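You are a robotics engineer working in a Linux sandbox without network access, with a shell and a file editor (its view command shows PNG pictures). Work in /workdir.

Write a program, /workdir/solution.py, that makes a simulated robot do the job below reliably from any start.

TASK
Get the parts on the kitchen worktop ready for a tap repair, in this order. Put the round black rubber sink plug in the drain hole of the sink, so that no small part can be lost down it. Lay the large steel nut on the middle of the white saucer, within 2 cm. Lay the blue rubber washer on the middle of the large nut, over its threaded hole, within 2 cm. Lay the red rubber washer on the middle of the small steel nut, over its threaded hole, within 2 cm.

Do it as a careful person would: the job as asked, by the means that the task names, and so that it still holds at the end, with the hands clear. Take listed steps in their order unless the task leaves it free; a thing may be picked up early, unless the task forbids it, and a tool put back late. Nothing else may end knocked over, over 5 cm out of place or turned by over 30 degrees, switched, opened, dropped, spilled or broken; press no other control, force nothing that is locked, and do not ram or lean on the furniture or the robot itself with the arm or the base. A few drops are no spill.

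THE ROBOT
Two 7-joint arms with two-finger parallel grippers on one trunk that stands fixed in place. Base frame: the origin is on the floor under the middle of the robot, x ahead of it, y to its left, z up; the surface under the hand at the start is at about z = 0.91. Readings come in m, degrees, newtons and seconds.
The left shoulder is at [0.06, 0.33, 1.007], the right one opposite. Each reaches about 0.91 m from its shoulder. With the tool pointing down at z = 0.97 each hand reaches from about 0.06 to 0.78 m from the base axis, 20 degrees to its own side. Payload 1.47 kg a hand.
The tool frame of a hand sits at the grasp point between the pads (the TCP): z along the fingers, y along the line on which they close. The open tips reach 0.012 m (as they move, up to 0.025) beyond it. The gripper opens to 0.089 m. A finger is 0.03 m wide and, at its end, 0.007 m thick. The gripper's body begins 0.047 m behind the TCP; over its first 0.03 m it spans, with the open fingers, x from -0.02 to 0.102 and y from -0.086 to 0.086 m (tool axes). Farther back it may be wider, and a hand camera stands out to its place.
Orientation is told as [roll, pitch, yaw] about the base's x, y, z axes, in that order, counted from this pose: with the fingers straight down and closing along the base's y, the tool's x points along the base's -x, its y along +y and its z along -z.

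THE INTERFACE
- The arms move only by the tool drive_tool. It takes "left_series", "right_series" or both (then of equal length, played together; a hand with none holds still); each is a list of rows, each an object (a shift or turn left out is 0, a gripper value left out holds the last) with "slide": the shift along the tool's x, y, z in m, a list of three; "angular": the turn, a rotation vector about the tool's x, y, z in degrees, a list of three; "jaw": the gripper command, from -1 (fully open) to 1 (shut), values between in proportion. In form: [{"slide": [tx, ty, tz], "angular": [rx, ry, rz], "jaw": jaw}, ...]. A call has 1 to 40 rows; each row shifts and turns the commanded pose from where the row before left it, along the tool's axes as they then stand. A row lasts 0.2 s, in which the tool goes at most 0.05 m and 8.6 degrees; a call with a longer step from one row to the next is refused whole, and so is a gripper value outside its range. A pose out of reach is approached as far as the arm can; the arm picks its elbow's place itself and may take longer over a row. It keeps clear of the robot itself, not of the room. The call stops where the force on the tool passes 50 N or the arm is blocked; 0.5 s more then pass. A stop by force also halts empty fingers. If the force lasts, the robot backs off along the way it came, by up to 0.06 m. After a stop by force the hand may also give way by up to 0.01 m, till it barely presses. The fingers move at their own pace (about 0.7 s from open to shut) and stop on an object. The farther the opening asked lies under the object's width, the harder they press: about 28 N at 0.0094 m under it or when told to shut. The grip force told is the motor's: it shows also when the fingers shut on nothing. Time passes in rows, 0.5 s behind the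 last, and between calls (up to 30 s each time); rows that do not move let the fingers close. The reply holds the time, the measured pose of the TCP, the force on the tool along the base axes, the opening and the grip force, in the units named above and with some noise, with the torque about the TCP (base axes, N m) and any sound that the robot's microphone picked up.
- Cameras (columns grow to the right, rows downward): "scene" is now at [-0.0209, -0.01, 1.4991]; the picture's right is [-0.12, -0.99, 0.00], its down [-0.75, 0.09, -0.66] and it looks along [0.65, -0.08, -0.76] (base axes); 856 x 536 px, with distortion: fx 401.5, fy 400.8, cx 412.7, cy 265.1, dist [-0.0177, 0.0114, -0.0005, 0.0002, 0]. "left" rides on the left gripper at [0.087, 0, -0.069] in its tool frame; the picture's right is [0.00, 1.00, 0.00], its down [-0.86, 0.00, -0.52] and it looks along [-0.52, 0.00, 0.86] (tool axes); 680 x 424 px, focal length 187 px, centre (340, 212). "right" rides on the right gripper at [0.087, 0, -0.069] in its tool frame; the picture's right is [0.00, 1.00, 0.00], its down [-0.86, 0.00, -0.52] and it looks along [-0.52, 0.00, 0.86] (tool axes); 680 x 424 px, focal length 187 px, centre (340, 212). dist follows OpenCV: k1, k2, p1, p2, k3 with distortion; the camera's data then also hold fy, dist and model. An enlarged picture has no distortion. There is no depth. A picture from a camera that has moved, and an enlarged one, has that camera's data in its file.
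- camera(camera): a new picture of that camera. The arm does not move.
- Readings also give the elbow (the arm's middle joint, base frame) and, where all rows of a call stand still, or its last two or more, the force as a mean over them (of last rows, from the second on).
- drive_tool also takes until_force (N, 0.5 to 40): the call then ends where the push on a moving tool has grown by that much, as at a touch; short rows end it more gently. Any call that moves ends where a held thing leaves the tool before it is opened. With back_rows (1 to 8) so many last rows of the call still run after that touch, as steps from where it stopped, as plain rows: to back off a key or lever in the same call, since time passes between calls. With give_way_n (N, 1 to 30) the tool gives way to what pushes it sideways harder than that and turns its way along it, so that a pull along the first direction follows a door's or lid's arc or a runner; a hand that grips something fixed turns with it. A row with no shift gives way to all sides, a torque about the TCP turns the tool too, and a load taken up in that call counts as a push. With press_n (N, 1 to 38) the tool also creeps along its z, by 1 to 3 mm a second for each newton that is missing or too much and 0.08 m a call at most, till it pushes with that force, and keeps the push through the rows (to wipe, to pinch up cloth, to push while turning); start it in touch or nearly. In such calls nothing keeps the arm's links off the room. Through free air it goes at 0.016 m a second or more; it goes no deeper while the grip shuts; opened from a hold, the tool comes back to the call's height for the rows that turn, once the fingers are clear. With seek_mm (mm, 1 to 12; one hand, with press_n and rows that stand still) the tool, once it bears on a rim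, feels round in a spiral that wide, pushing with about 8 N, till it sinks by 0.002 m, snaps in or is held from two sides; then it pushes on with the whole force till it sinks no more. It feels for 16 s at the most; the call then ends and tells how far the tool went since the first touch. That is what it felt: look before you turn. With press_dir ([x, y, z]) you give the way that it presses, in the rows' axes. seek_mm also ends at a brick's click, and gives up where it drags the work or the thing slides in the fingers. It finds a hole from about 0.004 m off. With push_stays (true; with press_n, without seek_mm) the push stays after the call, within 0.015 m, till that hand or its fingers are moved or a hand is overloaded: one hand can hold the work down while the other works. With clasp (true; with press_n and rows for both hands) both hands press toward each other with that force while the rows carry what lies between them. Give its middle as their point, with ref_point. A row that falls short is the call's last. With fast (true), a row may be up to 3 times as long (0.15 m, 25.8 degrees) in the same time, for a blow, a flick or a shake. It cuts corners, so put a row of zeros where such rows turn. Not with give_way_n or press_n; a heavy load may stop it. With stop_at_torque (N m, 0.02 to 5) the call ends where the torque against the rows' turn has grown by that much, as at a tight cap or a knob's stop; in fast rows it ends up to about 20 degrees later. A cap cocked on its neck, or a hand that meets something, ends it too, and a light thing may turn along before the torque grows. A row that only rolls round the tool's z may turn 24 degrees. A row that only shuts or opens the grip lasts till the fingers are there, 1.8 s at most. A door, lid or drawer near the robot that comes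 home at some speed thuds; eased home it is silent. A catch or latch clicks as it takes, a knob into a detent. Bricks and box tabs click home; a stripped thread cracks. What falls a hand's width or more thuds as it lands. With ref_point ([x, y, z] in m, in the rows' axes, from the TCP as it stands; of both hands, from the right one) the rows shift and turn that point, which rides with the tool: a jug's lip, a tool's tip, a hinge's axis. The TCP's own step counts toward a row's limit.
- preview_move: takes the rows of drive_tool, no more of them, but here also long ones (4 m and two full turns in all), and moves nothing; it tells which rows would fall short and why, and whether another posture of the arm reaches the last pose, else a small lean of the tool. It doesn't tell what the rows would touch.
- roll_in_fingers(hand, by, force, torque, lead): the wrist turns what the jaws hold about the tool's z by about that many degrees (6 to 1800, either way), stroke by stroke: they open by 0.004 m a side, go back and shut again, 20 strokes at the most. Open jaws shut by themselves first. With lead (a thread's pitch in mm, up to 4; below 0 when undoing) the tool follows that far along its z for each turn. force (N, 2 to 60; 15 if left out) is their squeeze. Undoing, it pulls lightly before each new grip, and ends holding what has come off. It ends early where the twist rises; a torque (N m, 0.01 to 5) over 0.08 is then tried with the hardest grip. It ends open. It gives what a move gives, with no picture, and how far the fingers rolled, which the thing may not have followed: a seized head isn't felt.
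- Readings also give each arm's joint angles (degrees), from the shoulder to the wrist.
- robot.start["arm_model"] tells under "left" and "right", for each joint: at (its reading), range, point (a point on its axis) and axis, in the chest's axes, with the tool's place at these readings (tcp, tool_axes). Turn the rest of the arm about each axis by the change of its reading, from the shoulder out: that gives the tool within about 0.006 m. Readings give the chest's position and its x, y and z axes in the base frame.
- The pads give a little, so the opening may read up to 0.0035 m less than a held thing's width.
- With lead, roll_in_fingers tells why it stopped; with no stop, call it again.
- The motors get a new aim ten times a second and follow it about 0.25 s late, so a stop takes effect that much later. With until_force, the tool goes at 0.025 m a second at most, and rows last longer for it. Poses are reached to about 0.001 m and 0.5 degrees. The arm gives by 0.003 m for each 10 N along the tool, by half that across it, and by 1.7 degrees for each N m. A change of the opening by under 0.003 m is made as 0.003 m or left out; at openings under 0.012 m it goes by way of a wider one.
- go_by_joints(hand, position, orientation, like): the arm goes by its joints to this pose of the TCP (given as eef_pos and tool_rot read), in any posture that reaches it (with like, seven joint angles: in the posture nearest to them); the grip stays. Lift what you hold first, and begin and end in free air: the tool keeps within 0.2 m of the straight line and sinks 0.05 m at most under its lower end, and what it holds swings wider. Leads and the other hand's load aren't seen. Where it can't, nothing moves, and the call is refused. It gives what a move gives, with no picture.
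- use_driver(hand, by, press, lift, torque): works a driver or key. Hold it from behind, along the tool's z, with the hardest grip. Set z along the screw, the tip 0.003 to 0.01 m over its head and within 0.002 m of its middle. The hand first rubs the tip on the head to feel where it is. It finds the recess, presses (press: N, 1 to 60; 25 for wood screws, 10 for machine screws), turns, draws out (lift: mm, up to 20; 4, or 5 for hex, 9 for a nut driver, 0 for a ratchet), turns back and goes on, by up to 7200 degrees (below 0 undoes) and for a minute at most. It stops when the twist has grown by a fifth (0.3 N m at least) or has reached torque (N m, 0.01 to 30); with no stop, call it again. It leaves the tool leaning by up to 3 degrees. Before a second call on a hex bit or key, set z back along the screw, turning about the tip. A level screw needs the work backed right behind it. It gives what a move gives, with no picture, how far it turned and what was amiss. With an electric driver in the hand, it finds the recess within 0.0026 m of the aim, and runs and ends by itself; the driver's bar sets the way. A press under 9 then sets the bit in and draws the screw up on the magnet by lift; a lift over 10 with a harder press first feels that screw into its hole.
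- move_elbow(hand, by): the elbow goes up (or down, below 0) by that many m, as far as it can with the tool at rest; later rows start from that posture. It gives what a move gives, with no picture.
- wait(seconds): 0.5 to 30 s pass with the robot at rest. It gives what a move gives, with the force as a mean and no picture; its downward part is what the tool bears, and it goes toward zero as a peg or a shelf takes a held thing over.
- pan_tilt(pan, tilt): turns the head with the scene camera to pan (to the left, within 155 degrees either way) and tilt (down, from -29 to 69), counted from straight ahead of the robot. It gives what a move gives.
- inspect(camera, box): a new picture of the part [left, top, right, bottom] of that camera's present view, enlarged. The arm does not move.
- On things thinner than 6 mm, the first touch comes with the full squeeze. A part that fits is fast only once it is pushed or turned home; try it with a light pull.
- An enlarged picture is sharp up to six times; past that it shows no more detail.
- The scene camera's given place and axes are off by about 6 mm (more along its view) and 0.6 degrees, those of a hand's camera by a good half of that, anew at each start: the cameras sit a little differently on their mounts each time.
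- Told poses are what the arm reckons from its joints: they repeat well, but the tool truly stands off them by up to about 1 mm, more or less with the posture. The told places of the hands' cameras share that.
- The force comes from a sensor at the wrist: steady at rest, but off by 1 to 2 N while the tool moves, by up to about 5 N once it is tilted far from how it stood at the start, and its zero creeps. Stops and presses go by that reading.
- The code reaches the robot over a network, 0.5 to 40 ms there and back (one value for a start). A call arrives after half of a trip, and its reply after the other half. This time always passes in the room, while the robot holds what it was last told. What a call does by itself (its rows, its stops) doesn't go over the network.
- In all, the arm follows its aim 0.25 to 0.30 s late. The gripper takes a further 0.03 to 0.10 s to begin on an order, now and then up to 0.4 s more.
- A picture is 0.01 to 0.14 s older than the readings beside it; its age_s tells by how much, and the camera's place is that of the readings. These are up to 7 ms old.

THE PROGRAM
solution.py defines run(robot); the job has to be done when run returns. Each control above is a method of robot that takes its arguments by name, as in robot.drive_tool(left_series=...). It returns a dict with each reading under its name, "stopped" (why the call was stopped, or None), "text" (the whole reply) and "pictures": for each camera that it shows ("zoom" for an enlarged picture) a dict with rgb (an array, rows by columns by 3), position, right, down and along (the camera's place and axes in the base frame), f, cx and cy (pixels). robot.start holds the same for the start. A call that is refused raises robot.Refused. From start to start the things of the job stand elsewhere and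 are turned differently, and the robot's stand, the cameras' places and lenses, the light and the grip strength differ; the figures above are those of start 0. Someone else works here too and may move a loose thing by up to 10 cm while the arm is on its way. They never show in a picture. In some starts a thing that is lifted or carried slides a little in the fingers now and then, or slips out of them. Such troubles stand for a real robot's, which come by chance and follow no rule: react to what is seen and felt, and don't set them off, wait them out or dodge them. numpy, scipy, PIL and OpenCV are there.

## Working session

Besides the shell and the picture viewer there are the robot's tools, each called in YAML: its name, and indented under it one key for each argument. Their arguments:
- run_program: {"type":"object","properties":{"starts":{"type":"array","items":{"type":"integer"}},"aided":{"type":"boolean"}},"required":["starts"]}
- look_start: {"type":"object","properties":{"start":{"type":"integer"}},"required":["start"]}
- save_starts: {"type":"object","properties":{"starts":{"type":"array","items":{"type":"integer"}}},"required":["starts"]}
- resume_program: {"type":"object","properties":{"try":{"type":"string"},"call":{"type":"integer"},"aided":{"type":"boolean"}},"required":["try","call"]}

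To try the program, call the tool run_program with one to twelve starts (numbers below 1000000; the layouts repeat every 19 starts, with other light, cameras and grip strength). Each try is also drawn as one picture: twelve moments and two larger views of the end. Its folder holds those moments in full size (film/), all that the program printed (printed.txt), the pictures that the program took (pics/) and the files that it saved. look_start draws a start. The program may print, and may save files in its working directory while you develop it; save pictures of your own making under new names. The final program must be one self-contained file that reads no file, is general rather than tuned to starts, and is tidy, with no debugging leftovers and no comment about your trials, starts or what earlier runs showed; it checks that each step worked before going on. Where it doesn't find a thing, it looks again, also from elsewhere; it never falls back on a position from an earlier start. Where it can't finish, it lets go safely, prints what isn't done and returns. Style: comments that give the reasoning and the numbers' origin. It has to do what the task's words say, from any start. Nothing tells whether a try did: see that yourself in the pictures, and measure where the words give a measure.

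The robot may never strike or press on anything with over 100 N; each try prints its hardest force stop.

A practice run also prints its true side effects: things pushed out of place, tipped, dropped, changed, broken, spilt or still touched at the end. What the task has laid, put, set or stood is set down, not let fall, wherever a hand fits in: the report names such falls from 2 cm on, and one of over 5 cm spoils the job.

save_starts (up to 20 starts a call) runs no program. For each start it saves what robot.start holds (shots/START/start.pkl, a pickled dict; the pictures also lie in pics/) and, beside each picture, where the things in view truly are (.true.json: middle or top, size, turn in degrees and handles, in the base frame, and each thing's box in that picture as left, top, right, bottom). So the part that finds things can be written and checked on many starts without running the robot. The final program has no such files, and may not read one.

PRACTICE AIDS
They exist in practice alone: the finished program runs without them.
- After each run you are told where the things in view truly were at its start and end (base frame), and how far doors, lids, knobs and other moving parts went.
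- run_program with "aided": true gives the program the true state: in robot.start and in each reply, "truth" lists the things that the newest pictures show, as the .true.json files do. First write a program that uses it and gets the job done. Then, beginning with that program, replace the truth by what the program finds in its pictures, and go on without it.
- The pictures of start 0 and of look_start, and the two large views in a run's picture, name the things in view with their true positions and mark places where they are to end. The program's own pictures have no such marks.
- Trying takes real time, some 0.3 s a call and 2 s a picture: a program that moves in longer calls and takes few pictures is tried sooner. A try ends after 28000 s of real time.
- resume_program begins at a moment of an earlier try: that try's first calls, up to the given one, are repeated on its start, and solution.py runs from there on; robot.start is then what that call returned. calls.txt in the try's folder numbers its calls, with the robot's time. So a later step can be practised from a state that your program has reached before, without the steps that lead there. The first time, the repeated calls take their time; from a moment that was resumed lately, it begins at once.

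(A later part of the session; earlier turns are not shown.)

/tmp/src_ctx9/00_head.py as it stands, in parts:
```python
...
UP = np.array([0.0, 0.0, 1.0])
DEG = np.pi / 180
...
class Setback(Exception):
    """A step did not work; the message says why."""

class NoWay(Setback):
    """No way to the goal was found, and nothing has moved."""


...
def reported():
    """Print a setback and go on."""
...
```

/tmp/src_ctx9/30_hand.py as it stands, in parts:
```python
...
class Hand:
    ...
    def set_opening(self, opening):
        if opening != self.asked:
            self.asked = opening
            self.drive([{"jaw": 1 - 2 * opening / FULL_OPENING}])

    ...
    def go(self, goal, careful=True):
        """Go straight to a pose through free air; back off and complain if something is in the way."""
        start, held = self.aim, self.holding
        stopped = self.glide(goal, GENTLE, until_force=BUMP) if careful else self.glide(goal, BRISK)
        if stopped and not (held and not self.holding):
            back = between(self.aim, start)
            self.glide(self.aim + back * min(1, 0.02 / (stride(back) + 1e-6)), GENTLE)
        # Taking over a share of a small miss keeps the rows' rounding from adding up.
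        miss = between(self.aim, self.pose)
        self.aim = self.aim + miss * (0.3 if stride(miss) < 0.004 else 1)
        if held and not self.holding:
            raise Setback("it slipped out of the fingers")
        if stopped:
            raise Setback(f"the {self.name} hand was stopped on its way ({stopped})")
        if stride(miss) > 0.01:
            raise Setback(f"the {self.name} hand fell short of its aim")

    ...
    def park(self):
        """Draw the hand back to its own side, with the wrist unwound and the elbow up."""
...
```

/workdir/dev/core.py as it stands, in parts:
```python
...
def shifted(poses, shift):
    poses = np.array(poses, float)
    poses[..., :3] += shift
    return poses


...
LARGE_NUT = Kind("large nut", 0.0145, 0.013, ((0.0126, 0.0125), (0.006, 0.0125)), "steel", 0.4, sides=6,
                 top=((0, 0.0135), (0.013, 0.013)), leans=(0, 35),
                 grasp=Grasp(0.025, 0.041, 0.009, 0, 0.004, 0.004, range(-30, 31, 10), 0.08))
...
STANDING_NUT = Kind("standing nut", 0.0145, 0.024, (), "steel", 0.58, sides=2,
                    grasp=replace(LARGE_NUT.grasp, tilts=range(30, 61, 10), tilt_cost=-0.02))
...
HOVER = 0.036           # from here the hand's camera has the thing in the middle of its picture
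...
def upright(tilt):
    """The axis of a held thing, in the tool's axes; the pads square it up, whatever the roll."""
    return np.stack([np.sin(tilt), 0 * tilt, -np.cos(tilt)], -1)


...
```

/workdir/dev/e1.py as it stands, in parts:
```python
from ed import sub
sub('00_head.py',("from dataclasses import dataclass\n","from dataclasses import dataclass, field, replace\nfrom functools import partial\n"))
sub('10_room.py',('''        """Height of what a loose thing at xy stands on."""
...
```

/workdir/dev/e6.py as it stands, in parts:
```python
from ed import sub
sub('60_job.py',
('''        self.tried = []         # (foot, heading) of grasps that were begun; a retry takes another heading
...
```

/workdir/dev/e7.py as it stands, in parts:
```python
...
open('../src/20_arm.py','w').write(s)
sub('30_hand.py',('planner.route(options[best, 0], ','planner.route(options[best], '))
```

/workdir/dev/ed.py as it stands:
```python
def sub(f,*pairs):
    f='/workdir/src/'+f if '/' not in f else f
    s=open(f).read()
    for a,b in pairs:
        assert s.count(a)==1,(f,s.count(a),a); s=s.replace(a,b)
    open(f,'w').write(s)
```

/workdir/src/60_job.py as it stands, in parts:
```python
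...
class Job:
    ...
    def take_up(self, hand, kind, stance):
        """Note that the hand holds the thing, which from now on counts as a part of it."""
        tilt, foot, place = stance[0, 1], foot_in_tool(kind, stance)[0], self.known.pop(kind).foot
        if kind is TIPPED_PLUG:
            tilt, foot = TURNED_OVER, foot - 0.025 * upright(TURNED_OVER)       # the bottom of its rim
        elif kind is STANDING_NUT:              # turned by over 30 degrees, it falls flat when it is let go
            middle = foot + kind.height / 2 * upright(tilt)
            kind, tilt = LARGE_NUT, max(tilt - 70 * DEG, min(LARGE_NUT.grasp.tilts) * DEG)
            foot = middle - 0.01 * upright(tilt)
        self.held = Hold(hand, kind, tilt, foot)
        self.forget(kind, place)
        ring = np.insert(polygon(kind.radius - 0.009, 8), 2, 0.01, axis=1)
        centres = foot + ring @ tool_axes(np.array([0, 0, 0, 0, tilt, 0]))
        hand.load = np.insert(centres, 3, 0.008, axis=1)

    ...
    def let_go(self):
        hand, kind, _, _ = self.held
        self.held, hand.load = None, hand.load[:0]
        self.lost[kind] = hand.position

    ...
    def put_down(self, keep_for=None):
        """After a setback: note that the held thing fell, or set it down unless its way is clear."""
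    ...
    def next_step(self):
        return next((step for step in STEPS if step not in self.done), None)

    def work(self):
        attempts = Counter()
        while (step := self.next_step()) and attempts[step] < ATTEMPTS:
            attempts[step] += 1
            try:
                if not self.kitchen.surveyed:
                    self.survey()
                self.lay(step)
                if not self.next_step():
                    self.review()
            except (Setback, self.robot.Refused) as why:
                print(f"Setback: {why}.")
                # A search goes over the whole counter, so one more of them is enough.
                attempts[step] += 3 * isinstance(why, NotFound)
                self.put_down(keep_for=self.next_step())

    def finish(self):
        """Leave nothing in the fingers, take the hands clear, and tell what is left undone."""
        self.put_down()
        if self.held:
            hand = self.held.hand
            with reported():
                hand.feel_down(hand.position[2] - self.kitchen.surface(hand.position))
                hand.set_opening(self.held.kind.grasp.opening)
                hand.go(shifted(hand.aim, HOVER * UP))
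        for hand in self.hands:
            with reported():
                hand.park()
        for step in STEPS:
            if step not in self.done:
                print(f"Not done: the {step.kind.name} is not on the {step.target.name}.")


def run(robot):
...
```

```bash
cd /workdir/dev && sed -n 30,60p ../src/00_head.py && python3 - <<'EOF'
from ed import sub
sub('00_head.py',('''class NoWay(Setback):''','''class Blocked(Setback):
    """A hand did not get to where it was sent."""


class NoWay(Setback):'''))
sub('30_hand.py',
('''raise Setback(f"the {self.name} hand was stopped''','''raise Blocked(f"the {self.name} hand was stopped'''),
('''raise Setback(f"the {self.name} hand fell short''','''raise Blocked(f"the {self.name} hand fell short'''))
sub('60_job.py',
('''                self.put_down(keep_for=self.next_step())

    def finish(self):
        """Leave nothing in the fingers, take the hands clear, and tell what is left undone."""
        self.put_down()
''','''                if isinstance(why, Blocked):    # from where it stands, the hand would try the same way again
                    self.withdraw()
                self.put_down(keep_for=self.next_step())

    def withdraw(self):
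        """Leave nothing in the fingers, and take the hands clear."""
        self.put_down()
'''),
('''                hand.set_opening(self.held.kind.grasp.opening)
                hand.go(shifted(hand.aim, HOVER * UP))
        for hand in self.hands:
            with reported():
                hand.park()
''','''                hand.set_opening(self.held.kind.grasp.opening)
                self.let_go()
                hand.go(shifted(hand.aim, HOVER * UP))
        for hand in self.hands:
            with reported():
                hand.park()

    def finish(self):
        self.withdraw()
'''),
('''        elif kind is STANDING_NUT:              # turned by over 30 degrees, it falls flat when it is let go
            middle = foot + kind.height / 2 * upright(tilt)
            kind, tilt = LARGE_NUT, max(tilt - 70 * DEG, min(LARGE_NUT.grasp.tilts) * DEG)
            foot = middle - 0.01 * upright(tilt)
''','''        elif kind is STANDING_NUT:
            # Turned by 60 degrees or more, it falls flat when it is let go, and about 0.007 further on.
            turned = max(tilt - 70 * DEG, min(LARGE_NUT.grasp.tilts) * DEG)
            foot = foot + (kind.height / 2 + 0.007) * upright(tilt) - 0.013 * upright(turned)
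            kind, tilt = LARGE_NUT, turned
'''))
EOF
python3 build.py log check verb; for r in 046_start191 046_start205; do OMP_NUM_THREADS=1 python3 q.py $r "large nut" 0 999 | grep " 0.018 " | cut -c1-120; done | head -40
```

```text
RANDOM = np.random.default_rng(0)


class Setback(Exception):
    """A step did not work; the message says why."""


class NoWay(Setback):
    """No way to the goal was found, and nothing has moved."""


class NotFound(Setback):
    """A search has come to nothing."""


@contextmanager
def reported():
    """Print a setback and go on."""
    try:
        yield
    except Setback as why:
        print(f"Setback: {why}.")


046_191/100 83 l  0.018 None true tilt 160
046_191/155 130 r  0.018 None true tilt 20
046_191/239 208 r  0.018 None true tilt 30
046_191/292 258 l  0.018 None true tilt 30
046_191/341 304 r  0.018 None true tilt 20
046_191/389 350 r  0.018 None true tilt 33
046_191/439 397 r  0.018 None true tilt 47
046_205/081 63 r  0.018 None true tilt 20
046_205/341 299 r  0.018 None true tilt 157
046_205/437 391 r  0.018 None true tilt 30
046_205/510 461 r  0.018 None true tilt 150
```

run_program:
  starts: [284]
  aided: true

```text
start 284: the program ran to its end; ended at 271 s after 158 calls; force stops 0; side effects: none; picture: runs/047_start284/film.png
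truly, at the start (base frame, m): sink plug middle [0.711, 0.64, 0.925], turned 126.0 degrees; sink outlet top [0.525, 0.945, 0.767], turned -90.0 degrees; m sixteen nut middle [0.369, 0.414, 0.916], turned 80.0 degrees; saucer middle [0.553, 0.377, 0.919], turned 63.0 degrees; trap washer middle [0.443, 0.339, 0.911], turned 31.0 degrees; hose washer middle [0.469, 0.097, 0.911], turned 93.0 degrees; m ten nut middle [0.54, 0.106, 0.914], turned 86.0 degrees; key tag middle [0.412, 0.19, 0.911], turned 0.0 degrees; tap lever middle [0.623, 0.626, 1.064], turned to -0.0 degrees (shut 0.0, open 28.0); kettle lid middle [0.661, -0.039, 1.136], turned to -0.0 degrees (shut 0.0, open 82.0); kettle switch middle [0.58, -0.107, 0.948], turned to 0.0 degrees (shut 0.0, open 14.0); dishwasher start key middle [0.248, 0.285, 0.815], slid to -0.0 (shut 0.0, open 0.003); dish cloth middle [0.608, 0.705, 0.997], its own corners [[0.633, 0.67, 0.944], [0.598, 0.756, 0.957], [0.579, 0.751, 0.958], [0.611, 0.664, 0.945]], 20% lying open; kettle middle [0.666, -0.064, 1.03], turned -78.0 degrees; kettle base middle [0.66, -0.035, 0.921], turned -78.0 degrees; cutlery drawer middle [0.448, -0.14, 0.797], slid to 0.0 (shut 0.0, open 0.42)
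truly, at the end (base frame, m): sink plug middle [0.526, 0.947, 0.78], turned 116.0 degrees; sink outlet top [0.525, 0.945, 0.767], turned -90.0 degrees; m sixteen nut middle [0.554, 0.378, 0.921], turned 48.0 degrees; saucer middle [0.553, 0.377, 0.919], turned 63.0 degrees; trap washer middle [0.554, 0.378, 0.929], turned 39.0 degrees; hose washer middle [0.542, 0.106, 0.919], turned 114.0 degrees; m ten nut middle [0.54, 0.106, 0.914], turned 86.0 degrees; dishwasher start key middle [0.248, 0.285, 0.815], slid to -0.0 (shut 0.0, open 0.003); cutlery drawer middle [0.448, -0.14, 0.797], slid to 0.0 (shut 0.0, open 0.42); key tag middle [0.412, 0.19, 0.911], turned 0.0 degrees; kettle switch middle [0.58, -0.107, 0.948], turned to 0.0 degrees (shut 0.0, open 14.0); tap lever middle [0.623, 0.626, 1.064], turned to -0.0 degrees (shut 0.0, open 28.0); dish cloth middle [0.608, 0.705, 0.997], its own corners [[0.633, 0.67, 0.944], [0.598, 0.756, 0.957], [0.579, 0.751, 0.958], [0.611, 0.664, 0.945]], 20% lying open
truly, parts that move: tap lever turns from 0 (shut) to 28 (open) degrees: -0 at the start, -0 to -0 on the way, -0 at the end; kettle lid turns from 0 (shut) to 82 (open) degrees: -0 at the start, -0 to -0 on the way, -0 at the end; kettle switch turns from 0 (shut) to 14 (open) degrees: 0 at the start, 0 to 0 on the way, 0 at the end; dishwasher start key slides from 0 (shut) to 3 (open) mm: -0 at the start, -0 to -0 on the way, -0 at the end; cutlery drawer slides from 0 (shut) to 420 (open) mm: 0 at the start, 0 to 0 on the way, 0 at the end; dishwasher door turns from 0 (shut) to 89 (open) degrees: 0 at the start, 0 to 0 on the way, 0 at the end; portion drawer slides from 0 (shut) to 420 (open) mm: 0 at the start, 0 to 0 on the way, 0 at the end
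Setback: it slipped out of the fingers.
Setback: it slipped out of the fingers.
The sink plug is on the drain, 0.002 m from its middle.
The large nut is on the saucer, 0.001 m from its middle.
The blue washer is on the large nut, 0.000 m from its middle.
The red washer is on the small nut, 0.002 m from its middle.
cpu 71 wall 263
```

```bash
cd /workdir && ls && wc -l src/*.py
```

```text
dev
pics
runs
shots
solution.py
src
start0
   57 src/00_head.py
  116 src/10_room.py
  279 src/20_arm.py
  165 src/30_hand.py
  165 src/40_things.py
  260 src/50_vision.py
  669 src/60_job.py
 1711 total
```

```bash
cd /workdir && cat src/60_job.py
```

```text
# --------------------------------------------------------------------------------------------------
# The job
# --------------------------------------------------------------------------------------------------

SINK_RANGE = np.array([0.55, 0.3]), 0.9         # middle and reach of where a sink could be worked at
PATCHES = (                                     # of the counter, from the drain; the likeliest first
    (-0.13, -0.65), (-0.13, -0.92), (0.07, -0.37), (0.2, -0.25), (0.14, -0.68),
    (0.2, -0.44), (-0.15, -0.35), (0.0, 0.0), (-0.13, -1.15),
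)
PATCH_REACH = 0.17
MOVED_BY = 0.13                                 # someone may move a thing by 0.1; the rest is margin
FREE_SPOTS = [(x, y) for x in (-0.14, -0.06) for y in (-0.26, -0.34, -0.42, -0.58, -0.66, -0.74, -0.82)]
ATTEMPTS = 10                                   # for one step
TURNED_OVER = -40 * DEG                         # tilted back any further, the camera meets the worktop
PLUG_PUSH = 12                                  # N, with which the plug is pressed on to the drain

Hold = namedtuple("Hold", "hand kind tilt foot")    # the foot is in the tool's axes


class Job:
    def __init__(self, robot):
        self.robot = robot
        self.readings = dict(robot.start)
        self.scene = robot.start["pictures"]["scene"]       # the head's present view
        self.kitchen = Kitchen()
        self.hands = left, right = [Hand(robot, self.readings, name, self.kitchen) for name in HANDS]
        left.other, right.other = right, left
        self.known = {}         # kind: its latest sighting
        self.lost = {}          # kind: where it was last, if it has been moved and is not yet laid
        self.mistaken = []      # (kind, foot) that a close look did not bear out
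        self.missed = []        # (foot, heading) where a grasp, or the look before it, failed
        self.done = []          # the steps
        self.held = None        # a Hold while something is in the fingers

    # Taking pictures ------------------------------------------------------------------------------

    def enlarge(self, camera, view, point, reach):
        """An enlarged picture of what lies within reach of the point in the camera's present view."""
        rows, columns = view["rgb"].shape[:2]
        u, v = project(view, point + reach * np.array([(1, 0, 0), (-1, 0, 0), (0, 1, 0), (0, -1, 0)]))
        share = np.clip(max(np.ptp(u) / columns, np.ptp(v) / rows), 1 / 6, 1)
        left = np.clip((u.min() + u.max() - share * columns) / 2, 0, (1 - share) * columns)
        top = np.clip((v.min() + v.max() - share * rows) / 2, 0, (1 - share) * rows)
        box = [int(edge) for edge in (left, top, left + share * columns, top + share * rows)]
        return self.robot.inspect(camera=camera, box=box)["pictures"]["zoom"]

    def hand_view(self, hand, point, reach):
        x, y, z = hand.axes.T
        cos, sin = np.cos(CAMERA_SQUINT), np.sin(CAMERA_SQUINT)
        view = {**self.robot.start["pictures"][hand.name], "position": hand.eye,
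                "right": y, "down": -cos * x - sin * z, "along": cos * z - sin * x}
        picture = self.enlarge(hand.name, view, point, reach)
        return {**picture, "position": picture["position"] + hand.axes @ hand.camera_error}

    def calibrate(self, hand):
        """Place a hand's camera by its empty fingers, unless they have been seen against a bright ground."""
        if hand.camera_fit < 0.6:
            picture = self.hand_view(hand, hand.position + 0.015 * hand.axes[:, 2], 0.035)
            error, fit = camera_error(picture, hand.position, hand.axes, hand.opening)
            if fit > hand.camera_fit:
                hand.camera_error, hand.camera_fit = hand.camera_error + error, fit

    def turn_head(self, point):
        x, y, z = point - self.robot.start["pictures"]["scene"]["position"]
        self.robot.pan_tilt(pan=float(np.arctan2(y, x) / DEG),
                            tilt=float(min(np.arctan2(-z, np.hypot(x, y)) / DEG, 69)))
        self.scene = self.robot.camera(camera="scene")["pictures"]["scene"]
        return self.scene

    def head_view(self, point, reach):
        """An enlarged picture from the head, which turns only if the point is far off its axis."""
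        offset = point - self.scene["position"]
        if offset @ self.scene["along"] < np.cos(20 * DEG) * np.linalg.norm(offset):
            self.turn_head(point)
        return self.enlarge("scene", self.scene, point, reach)

    def go_and_see(self, point, swing=0):
        """Take a hand to where its camera has the point in sight, swung round it from straight behind."""
        poses = np.array([[*point, heading * DEG, tilt * DEG, 0] for heading in range(0, 360, 20)
                          for tilt in (0, 20, 40, 55)] * 2)
        axes = tool_axes(poses)
        # The line of sight passes 20 degrees above the fingers, through the free half of the picture.
        sight = axes @ (-np.sin(10 * DEG), 0, np.cos(10 * DEG))
        eyes = point - np.repeat((0.3, 0.22), len(poses) // 2)[:, None] * sight
        poses[:, :3] = eyes - axes @ CAMERA_IN_TOOL
        merits = []
        for hand in self.hands:
            x, y, _ = point - hand.arm.shoulder
            liking = (0.05 * self.kitchen.share_in_sight(eyes, point) - 0.005 * poses[:, 4]
                      + 0.008 * np.cos(poses[:, 3] - np.arctan2(y, x) - swing * DEG)
                      - 0.03 * np.hypot(x, y) - 0.012 * hand.parked)
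            merits.append(merit(hand.planner(alone=True).rate(poses[:, None]), liking))
        hand, merits = max(zip(self.hands, merits), key=lambda pair: pair[1].max())
        hand.other.park()
        hand.travel(poses[:, None], merits)
        return hand

    def views(self, places, reach):
        """Pictures of these places: first those that need no arm to move, then from several sides."""
        for place in places:
            for hand in self.hands:
                if not hand.parked and np.linalg.norm(hand.position - place) < 0.2:
                    yield self.hand_view(hand, place, reach), place
            yield self.head_view(place, reach), place
        for swing in (0, 70, -70):
            for place in places:
                with suppress(Setback):
                    yield self.hand_view(self.go_and_see(place, swing), place, reach), place
            self.mistaken.clear()

    # Keeping track of the things ------------------------------------------------------------------

    def on_surface(self, xy):
        return np.array([*xy[:2], self.kitchen.surface(xy)])

    def ground(self, kind, points):
        """Height of what is under these points; a thing that is carried may get on to the saucer or a nut."""
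        height = self.kitchen.surface(points)
        for other, sighting in self.known.items():
            if kind.grasp and other.top and other is not kind:
                distance = np.linalg.norm(points[..., :2] - sighting.foot[:2], axis=-1)
                height = np.maximum(height, sighting.foot[2] + np.interp(distance, *other.top, right=-1))
        return height

    def settle(self, kind, eye, guess):
        """The guess, moved along the line of sight till it comes to rest; if askew, on its lowest edge."""
        ray = guess.foot - eye
        heights = np.arange(BASIN_Z, min(eye[2], WORKTOP_Z + 0.04), 0.0005)[::-1]
        feet = guess.foot + np.outer(heights - guess.foot[2], ray / ray[2])
        edge = kind.radius * guess.axes @ np.cross(guess.lean, UP) / (guess.tilt + 1e-9)
        rest = self.ground(kind, feet + edge) - edge[2]
        if guess.tilt < ASKEW:
            rest = np.maximum(rest, self.ground(kind, feet))
        return replace(guess, foot=feet[np.argmax(heights < rest + 0.0003)])

    def doubt(self, kind, sighting):
        """A thing comes to rest as low as it can; a lean that would hold it higher is unlikely."""
        if kind is TIPPED_PLUG:                 # face on it looks alike at many leans, so the last one stays
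            return 0.15 * np.linalg.norm(sighting.lean - self.known.get(kind, sighting).lean)
        leans = np.vstack([sighting.lean, leans_round(kind, np.zeros(3), 10 * DEG, 5)])
        underside = np.vstack([polygon(share * kind.radius, 16) for share in (0.4, 0.65, 0.9)])
        offsets = underside @ Rotation.from_rotvec(leans).as_matrix().swapaxes(1, 2)[:, :2]
        heights = (self.ground(kind, sighting.foot + offsets) - offsets[..., 2]).max(1)
        return 0.22 * (heights[0] - heights.min()) / kind.radius

    def sight(self, picture, kind, around, reach):
        """Look for a resting thing in a picture. One that has been handled may lie askew."""
        settle = partial(self.settle, kind, picture["position"])
        if kind is STANDING_NUT:
            return spot_standing_nut(picture, around, reach, settle)
        askew = kind is TIPPED_PLUG or kind.grasp and kind in self.lost
        sighting = spot(picture, kind, around, reach, settle, partial(self.doubt, kind) if askew else None)
        # Seen at a slant, the end of a standing nut looks just like the top of a lying one.
        suspect = sighting and askew and kind is LARGE_NUT
        return None if suspect and self.sight(picture, STANDING_NUT, sighting.foot, 0.02) else sighting

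    def scan(self, picture, around, reach, kinds):
        """Note those of these things that a picture shows, but no part of the robot that looks like one."""
        body = np.vstack([hand.balls() for hand in self.hands])
        eye = np.array(picture["position"])
        for kind in kinds:
            sighting = self.sight(picture, kind, around, reach)
            if sighting is None or any(other is kind and np.linalg.norm(foot - sighting.foot) < 0.02
                                       for other, foot in self.mistaken):
                continue
            start = eye + 0.04 * (sighting.foot - eye) / np.linalg.norm(sighting.foot - eye)
            if (from_line(body[:, :3], start, sighting.foot) > body[:, 3]).all():
                self.known[kind] = sighting

    def lying_about(self):
        """The loose things that are neither held nor laid where they belong."""
        laid = [step.kind for step in self.done]
        return [kind for kind in LOOSE if kind not in laid and not (self.held and self.held.kind is kind)]

    def find(self, kind):
        """The thing's sighting; if there is none, it is searched for, first round where it was last."""
            places = [self.on_surface(self.kitchen.origin[:2] + patch) for patch in PATCHES]
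            if kind in self.lost:
                last = self.on_surface(self.lost[kind])
                places = [last] + sorted(places, key=lambda place: np.linalg.norm(place - last))
            elif kind is PLUG:
                places.sort(key=lambda place: place[2] != SHEET_Z)
            for picture, place in self.views(places, PATCH_REACH):
                self.scan(picture, place, PATCH_REACH, [k for k in self.lying_about() if k not in self.known])
                if kind in WASHERS and kind in self.lost and kind not in self.known:
                    with reported():
                        self.check_on_edge(picture, kind, place)
                if kind in self.known:
                    break
                if kind in TIPPED and kind in self.lost:
                    self.scan(picture, place, PATCH_REACH, [TIPPED[kind]])
                    if TIPPED[kind] in self.known:
                        raise Setback(f"the {kind.name} has tipped over")
            else:
                raise NotFound(f"the {kind.name} was not found")
        return self.known[kind]

    def forget(self, kind, place):
        """Note that a thing is somewhere round this place, which undoes the step that laid it."""
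        self.known.pop(kind, None)
        self.lost[kind] = place
        self.done = [step for step in self.done if step.kind is not kind]

    def look_closely(self, hand, kind):
        """Renew the sightings of a thing under the hand and of its neighbours, and return its own."""
        around = self.known[kind].foot
        picture = self.hand_view(hand, around, max(0.05, kind.radius + 0.02))
        sighting = (self.sight(picture, kind, around, 0.03)
                    or self.sight(self.hand_view(hand, around, 0.2), kind, around, MOVED_BY))
        if sighting is None:
            self.mistaken.append((kind, around))
            self.forget(kind, around)
            raise Setback(f"the {kind.name} is not where it was seen")
        self.known[kind] = sighting
        self.scan(picture, self.on_surface(around), 0.06, [k for k in self.lying_about() if k is not kind])
        return sighting

    def look_at_held(self):
        """See where the thing is in the fingers, as it may have slid; its size tells its distance."""
        hand, kind, _, foot = self.held
        around = hand.position + hand.axes @ foot
        picture = self.hand_view(hand, around, kind.radius + 0.015)
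        sighting = spot(picture, kind, around, 0.018, leeway=0.11)
        if sighting is not None:
            seen = picture["position"] + (sighting.foot - picture["position"]) / sighting.size
            self.held = self.held._replace(foot=(seen - hand.position) @ hand.axes)

    # Picking up -----------------------------------------------------------------------------------

    def rate(self, planner, kind, place, stances, held=None):
        """Room of approaches to a place, with the furniture and with the things that lie beside it."""
        options = approaches(kind, place, stances, held)
        neighbours = [(other, sighting) for other, sighting in self.known.items() if other is not kind
                      and sighting.foot[2] + other.height > place.foot[2] - 0.002
                      and np.linalg.norm(sighting.foot[:2] - place.foot[:2]) > other.radius]
        beside = finger_room(options[:, -1], kind.grasp.opening, neighbours)
        # Brushing past a loose thing is bad, but no reason to give up.
        return np.minimum(planner.rate(options), np.maximum(beside, LEAST_ROOM + 0.001 * np.exp(beside)))

    def held_up(self, kind, stances):
        """By what share of a thing's height the sink's sheet, the saucer or a nut may hold the tips up."""
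        tips = fingertips(approaches(kind, self.known[kind], stances)[:, -1], kind.grasp)
        ground = self.ground(kind, tips + np.insert(polygon(0.002, 6), 2, 0, axis=1)[:, None, None]).max(0)
        return np.maximum(ground - tips[..., 2] + kind.grasp.gap, 0).max(1) / kind.height

    @staticmethod
    def ease(hand, foot, stances):
        """Liking for headings that keep the wrist unwound, and for few turns of it."""
        x, y, _ = foot - hand.arm.shoulder
        return 0.002 * np.cos(stances[:, 0] - np.arctan2(y, x)) + 0.001 * np.cos(stances[:, 0] - hand.pose[3])

    def grasps(self, hand, kind, seat):
        """Stances in which a hand might take a thing, and their merits."""
        grasp, thing = kind.grasp, self.known[kind]
< truncated lines 256-381 >
...IGHT_ROOM)), 1:]:
            hand.go(pose)
        self.known[kind] = Sighting(corners[1] - kind.radius * outward)
        if LARGE_NUT in self.known and self.off_middle(LARGE_NUT, SAUCER) < inner:      # it gets pushed too
            self.look_closely(self.go_and_see(middle), LARGE_NUT)

    def check_on_edge(self, picture, kind, around):
        """A washer that fell may stand on its edge. If a picture suggests so, look at it from above."""
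        streak = spot_on_edge(picture, kind, around, PATCH_REACH)
        if streak is not None:
            around = self.on_surface(streak.foot)
            hand = self.go_and_see(around)
            picture = self.hand_view(hand, around, 0.06)
            self.scan(picture, around, 0.04, [kind])
            streak = spot_on_edge(picture, kind, around, 0.05)
            if kind not in self.known and streak is not None:
                self.tip_over(hand, kind, streak)

    def tip_over(self, hand, kind, washer):
        """Push a standing washer over with the shut fingers, to its freer side."""
        axis = washer.axes[:, 2]
        headings = np.arctan2(axis[1], axis[0]) + np.arange(0, 360, 90) * DEG
        options, liking = [], []
        for way, heading, tilt in product((axis, -axis), headings, np.arange(-24, 37, 12) * DEG):
            tips = washer.foot + np.outer((-0.026, 0.003), way)
            swept = np.linspace(*tips, 5)[:, None] + np.insert(polygon(FINGER_WIDTH / 2), 2, 0, axis=1)
            # Pushed high up, it topples before it slides; the tips have to pass over saucer and nuts.
            tips[:, 2] = max(self.ground(kind, washer.foot) + 1.4 * kind.radius,
                             self.ground(kind, swept).max() + 0.002 + FINGER_WIDTH / 2 * abs(np.sin(tilt)))
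            poses = np.column_stack([tips, [(heading, tilt, 0)] * 2])
            start, end = shifted(poses, -tip_length(0) * tool_axes(poses)[..., 2])
            options.append([shifted(start, HOVER * UP), start, end, shifted(end, HOVER * UP)])
            landing = washer.foot + np.outer((1, 2, 3), kind.radius * way)
            liking.append(-np.mean(self.ground(kind, landing) + 0.1 * self.fall(landing)) - 0.02 * abs(tilt))
        options = np.array(options)
        hand.set_opening(0)
        best = hand.travel(options, merit(hand.planner().rate(options), liking, TIGHT_ROOM))
        for pose in options[best, 1:]:
            hand.go(pose)
        self.known[kind] = Sighting(washer.foot)
        self.look_closely(hand, kind)

    def take_up(self, hand, kind, stance):
        """Note that the hand holds the thing, which from now on counts as a part of it."""
        tilt, foot, place = stance[0, 1], foot_in_tool(kind, stance)[0], self.known.pop(kind).foot
        if kind is TIPPED_PLUG:
            tilt, foot = TURNED_OVER, foot - 0.025 * upright(TURNED_OVER)       # the bottom of its rim
        elif kind is STANDING_NUT:
            # Turned by 60 degrees or more, it falls flat when it is let go, and about 0.007 further on.
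            turned = max(tilt - 70 * DEG, min(LARGE_NUT.grasp.tilts) * DEG)
            foot = foot + (kind.height / 2 + 0.007) * upright(tilt) - 0.013 * upright(turned)
            kind, tilt = LARGE_NUT, turned
        self.held = Hold(hand, kind, tilt, foot)
        self.forget(kind, place)
        ring = np.insert(polygon(kind.radius - 0.009, 8), 2, 0.01, axis=1)
        centres = foot + ring @ tool_axes(np.array([0, 0, 0, 0, tilt, 0]))
        hand.load = np.insert(centres, 3, 0.008, axis=1)

    # Laying down ----------------------------------------------------------------------------------

    def fall(self, points):
        """How far a thing might fall from these points. The saucer, hard to pick from, counts as deep."""
        depth = self.kitchen.fall(points)
        if SAUCER in self.known:
            distance = np.linalg.norm(points[..., :2] - self.known[SAUCER].foot[:2], axis=-1)
            depth += np.interp(distance - SAUCER.radius, (0.02, 0.04), (0.15, 0))
        return depth

    def carry_to(self, seat, aside):
        """Bring the held thing over a seat; return the stance, or None if this grasp does not fit there."""
        hand, kind, tilt, foot = self.held
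        stances = all_stances(np.arange(0, 360, 6), [tilt / DEG])
        options = approaches(kind, seat, stances, foot)
        # Hovering a little short of the seat lets the camera see it past the held thing.
        options[:, 0, :2] -= aside * np.column_stack([np.cos(stances[:, 0]), np.sin(stances[:, 0])])
        planner = hand.planner(kind.grasp.opening, alone=True)
        room = np.minimum(self.rate(planner, kind, seat, stances, foot), planner.rate(options[:, :1]))
        merits = merit(room, self.ease(hand, seat.foot, stances))
        try:
            return stances[[hand.travel(options, merits, self.fall)]]
        except NoWay:
            return None

    def line_up(self, target):
        """Hover by the target, till two looks in a row agree; return the stance as carry_to does."""
        if target is DRAIN:                     # it cannot have moved since the survey
            return self.carry_to(self.seat(target), 0)
        aim = None
        for _ in range(6):
            seat = self.seat(target)
            arriving = aim is None or np.linalg.norm(seat.foot - aim.foot) > 0.012
            if arriving:
                aim, stance = seat, self.carry_to(seat, 0.022)
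                if stance is None:
                    return None
            self.look_closely(self.held.hand, target)
            if not arriving and np.linalg.norm(self.seat(target).foot - seat.foot) < 0.002:
                return stance
        raise Setback(f"the hand could not be lined up with the {target.name}")

    def lower(self, seat, stance, push=0):
        """Set the held thing down on a seat by touch, let go, and rise to where the camera sees it."""
        hand, kind, _, foot = self.held
        supposed = approaches(kind, seat, stance, foot)[0, -1]
        self.look_at_held()
        hover, halfway, near, down = approaches(kind, seat, stance, self.held.foot)[0]
        hand.go(halfway)
        hand.go(near)
        # Feeling ends short of the worktop, 0.008 lower, in case the small nut has just been moved away.
        touched = hand.feel_down(near[2] - min(down[2], supposed[2]) + 0.005)
        if touched and hand.holding:
            if push:
                hand.feel_down(0.008, push)
            hand.set_opening(kind.grasp.opening)
            self.known[kind] = replace(seat, turn=stance[0, 0] + 90 * DEG)
        if hand.holding:                        # it may sit higher than it seemed: feel deeper next time
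            self.held = self.held._replace(foot=(seat.foot - hand.position) @ hand.axes)
        else:
            self.let_go()
        hand.go(near)
        hand.go(hover)
            raise Setback(f"the {kind.name} did not come to rest where it was lowered")

    def let_go(self):
        hand, kind, _, _ = self.held
        self.held, hand.load = None, hand.load[:0]
        self.lost[kind] = hand.position

    def set_aside(self, toward):
        """Put the held thing on the free spot nearest to a point, where it is easy to take again."""
        spots = [self.on_surface(self.kitchen.origin[:2] + spot) for spot in FREE_SPOTS]
        for foot in sorted(spots, key=lambda spot: np.linalg.norm(spot - toward)):
            if all(np.linalg.norm(foot - s.foot) > k.radius + 0.05 for k, s in self.known.items()):
                stance = self.carry_to(Sighting(foot), 0)
                if stance is not None:
                    return self.lower(Sighting(foot), stance)
        raise Setback(f"there is no free spot for the {self.held.kind.name}")

    def turn_over(self):
        """Stand the tipped plug on its rim, leaning so far the other way that it comes to lie flat.

        Where the basin is too narrow for a steep grasp, it takes a second go, on the open worktop.
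        """
        plug = self.known[TIPPED_PLUG]
        for way in (1, -1):                     # from above, it looks alike leaning either way
            with reported():
                self.known[TIPPED_PLUG] = replace(plug, lean=way * plug.lean)
                self.pick(TIPPED_PLUG, self.seat(DRAIN))
                break
        self.known.pop(TIPPED_PLUG, None)
        self.forget(PLUG, plug.foot)
        if self.held:
            self.set_aside(self.held.hand.position)
            self.forget(PLUG, self.known.pop(TIPPED_PLUG).foot)

    def seat(self, target):
        return Sighting(self.find(target).foot + np.interp(0, *target.top) * UP)

    def off_middle(self, kind, target):
        return np.linalg.norm(self.known[kind].foot[:2] - self.known[target].foot[:2])

    def lay(self, step):
        """Try one step. It may end with the thing set aside for a better grasp."""
        kind, target, tolerance = step
        if TIPPED_PLUG in self.known:
            return self.turn_over()
        if not self.held:
            self.pick(STANDING_NUT if STANDING_NUT in self.known else kind, self.seat(target))
        hand, stance = self.held.hand, self.line_up(target)
        if stance is None:
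            return self.set_aside(self.seat(target).foot)
        if target is LARGE_NUT and SAUCER in self.known and self.off_middle(target, SAUCER) > 0.014:
            self.forget(target, self.known[target].foot)
            raise Setback("the large nut has left the middle of the saucer")
        self.lower(self.seat(target), stance, PLUG_PUSH if kind is PLUG else 0)
        if target is SAUCER:                    # a nut is now hidden, but was felt
            self.look_closely(hand, target)
        if self.look_closely(hand, kind).tilt > ASKEW:
            raise Setback(f"the {kind.name} lies askew on the {target.name}")
        if target is DRAIN:
            drain = self.known[DRAIN]
            self.known[DRAIN] = spot_flange(self.hand_view(hand, drain.foot, 0.06), drain, self.known[PLUG])
        off = self.off_middle(kind, target)
        if off > tolerance:
            raise Setback(f"the {kind.name} lies {off:.3f} m off the middle of the {target.name}")
        self.done.append(step)
        del self.lost[kind]
        print(f"The {kind.name} is on the {target.name}, {off:.3f} m from its middle.")

    def review(self):
        """Look at the saucer once more, as what was laid on it may have been shifted since."""
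        for picture, _ in self.views([self.known[SAUCER].foot], PATCH_REACH):
            saucer, nut, washer = (spot(picture, kind, self.known[kind].foot, MOVED_BY)
                                   for kind in (SAUCER, LARGE_NUT, BLUE_WASHER))
            # A washer that had slid off the nut would lie at least 0.019 from the middle.
            if saucer and washer and np.linalg.norm(washer.foot[:2] - saucer.foot[:2]) < 0.015:
                return
        if nut or washer:                       # a nut that does not show is under the washer
            self.known[LARGE_NUT].foot[:2] = (nut or washer).foot[:2]
        self.forget(BLUE_WASHER, self.known[BLUE_WASHER].foot)
        raise Setback("the things on the saucer have shifted")

    # The course of the work -----------------------------------------------------------------------

    def locate_sink(self):
        """The drain's x and y to about 0.015, from all three cameras; in doubt, the head looks round."""
        pictures = [self.robot.camera(camera=name)["pictures"][name] for name in HANDS]
        guesses = [spot_sink([*pictures, self.scene], *SINK_RANGE)]
        for y in (0.9, 0.3, -0.3):
            if max(guesses)[0] < 1.15:          # a sink in plain sight leads by about 1.3
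                view = self.turn_head(np.array([SINK_RANGE[0][0], y, SHEET_Z]))
                guesses.append(spot_sink([*pictures, view], *SINK_RANGE))
        return max(guesses)[1]

    def survey(self):
        """Place the kitchen to about 0.002 by a close look at the drain, as the hands pass near the tap."""
        self.kitchen.origin[:2] = self.locate_sink()
        for hand in sorted(self.hands, key=lambda hand: hand.side * hand.position[1]):
            hand.park()
        guess = self.kitchen.origin + BASIN_Z * UP
        for swing in (0, -60, 60):
            hand = self.go_and_see(guess, swing)
            hand.set_opening(PLUG.grasp.opening)
            self.calibrate(hand)
            drain = spot(self.hand_view(hand, guess, 0.1), DRAIN, guess, 0.07)
            if drain is not None:
                self.known[DRAIN], self.kitchen.origin[:2] = drain, drain.foot[:2]
                self.kitchen.surveyed = True
                return
        raise NotFound("the drain was not found")

    def put_down(self, keep_for=None):
        """After a setback: note that the held thing fell, or set it down unless its way is clear."""
        if self.held and self.held.hand.holding and not (keep_for and keep_for.kind is self.held.kind
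                                                         and keep_for.target in self.known):
            with reported():
                self.set_aside(self.held.hand.position)
        if self.held and not self.held.hand.holding:
            self.let_go()

    def next_step(self):
        return next((step for step in STEPS if step not in self.done), None)

    def work(self):
        attempts = Counter()
        while (step := self.next_step()) and attempts[step] < ATTEMPTS:
            attempts[step] += 1
            try:
                if not self.kitchen.surveyed:
                    self.survey()
                self.lay(step)
                if not self.next_step():
                    self.review()
            except (Setback, self.robot.Refused) as why:
                print(f"Setback: {why}.")
                # A search goes over the whole counter, so one more of them is enough.
                attempts[step] += 3 * isinstance(why, NotFound)
                if isinstance(why, Blocked):    # from where it stands, the hand would try the same way again
                    self.withdraw()
                self.put_down(keep_for=self.next_step())

    def withdraw(self):
        """Leave nothing in the fingers, and take the hands clear."""
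        self.put_down()
        if self.held:
            hand = self.held.hand
            with reported():
                hand.feel_down(hand.position[2] - self.kitchen.surface(hand.position))
                hand.set_opening(self.held.kind.grasp.opening)
                self.let_go()
                hand.go(shifted(hand.aim, HOVER * UP))
        for hand in self.hands:
            with reported():
                hand.park()

    def finish(self):
        self.withdraw()
        for step in STEPS:
            if step not in self.done:
                print(f"Not done: the {step.kind.name} is not on the {step.target.name}.")


def run(robot):
    job = Job(robot)
    try:
        job.work()
    finally:
        job.finish()
```

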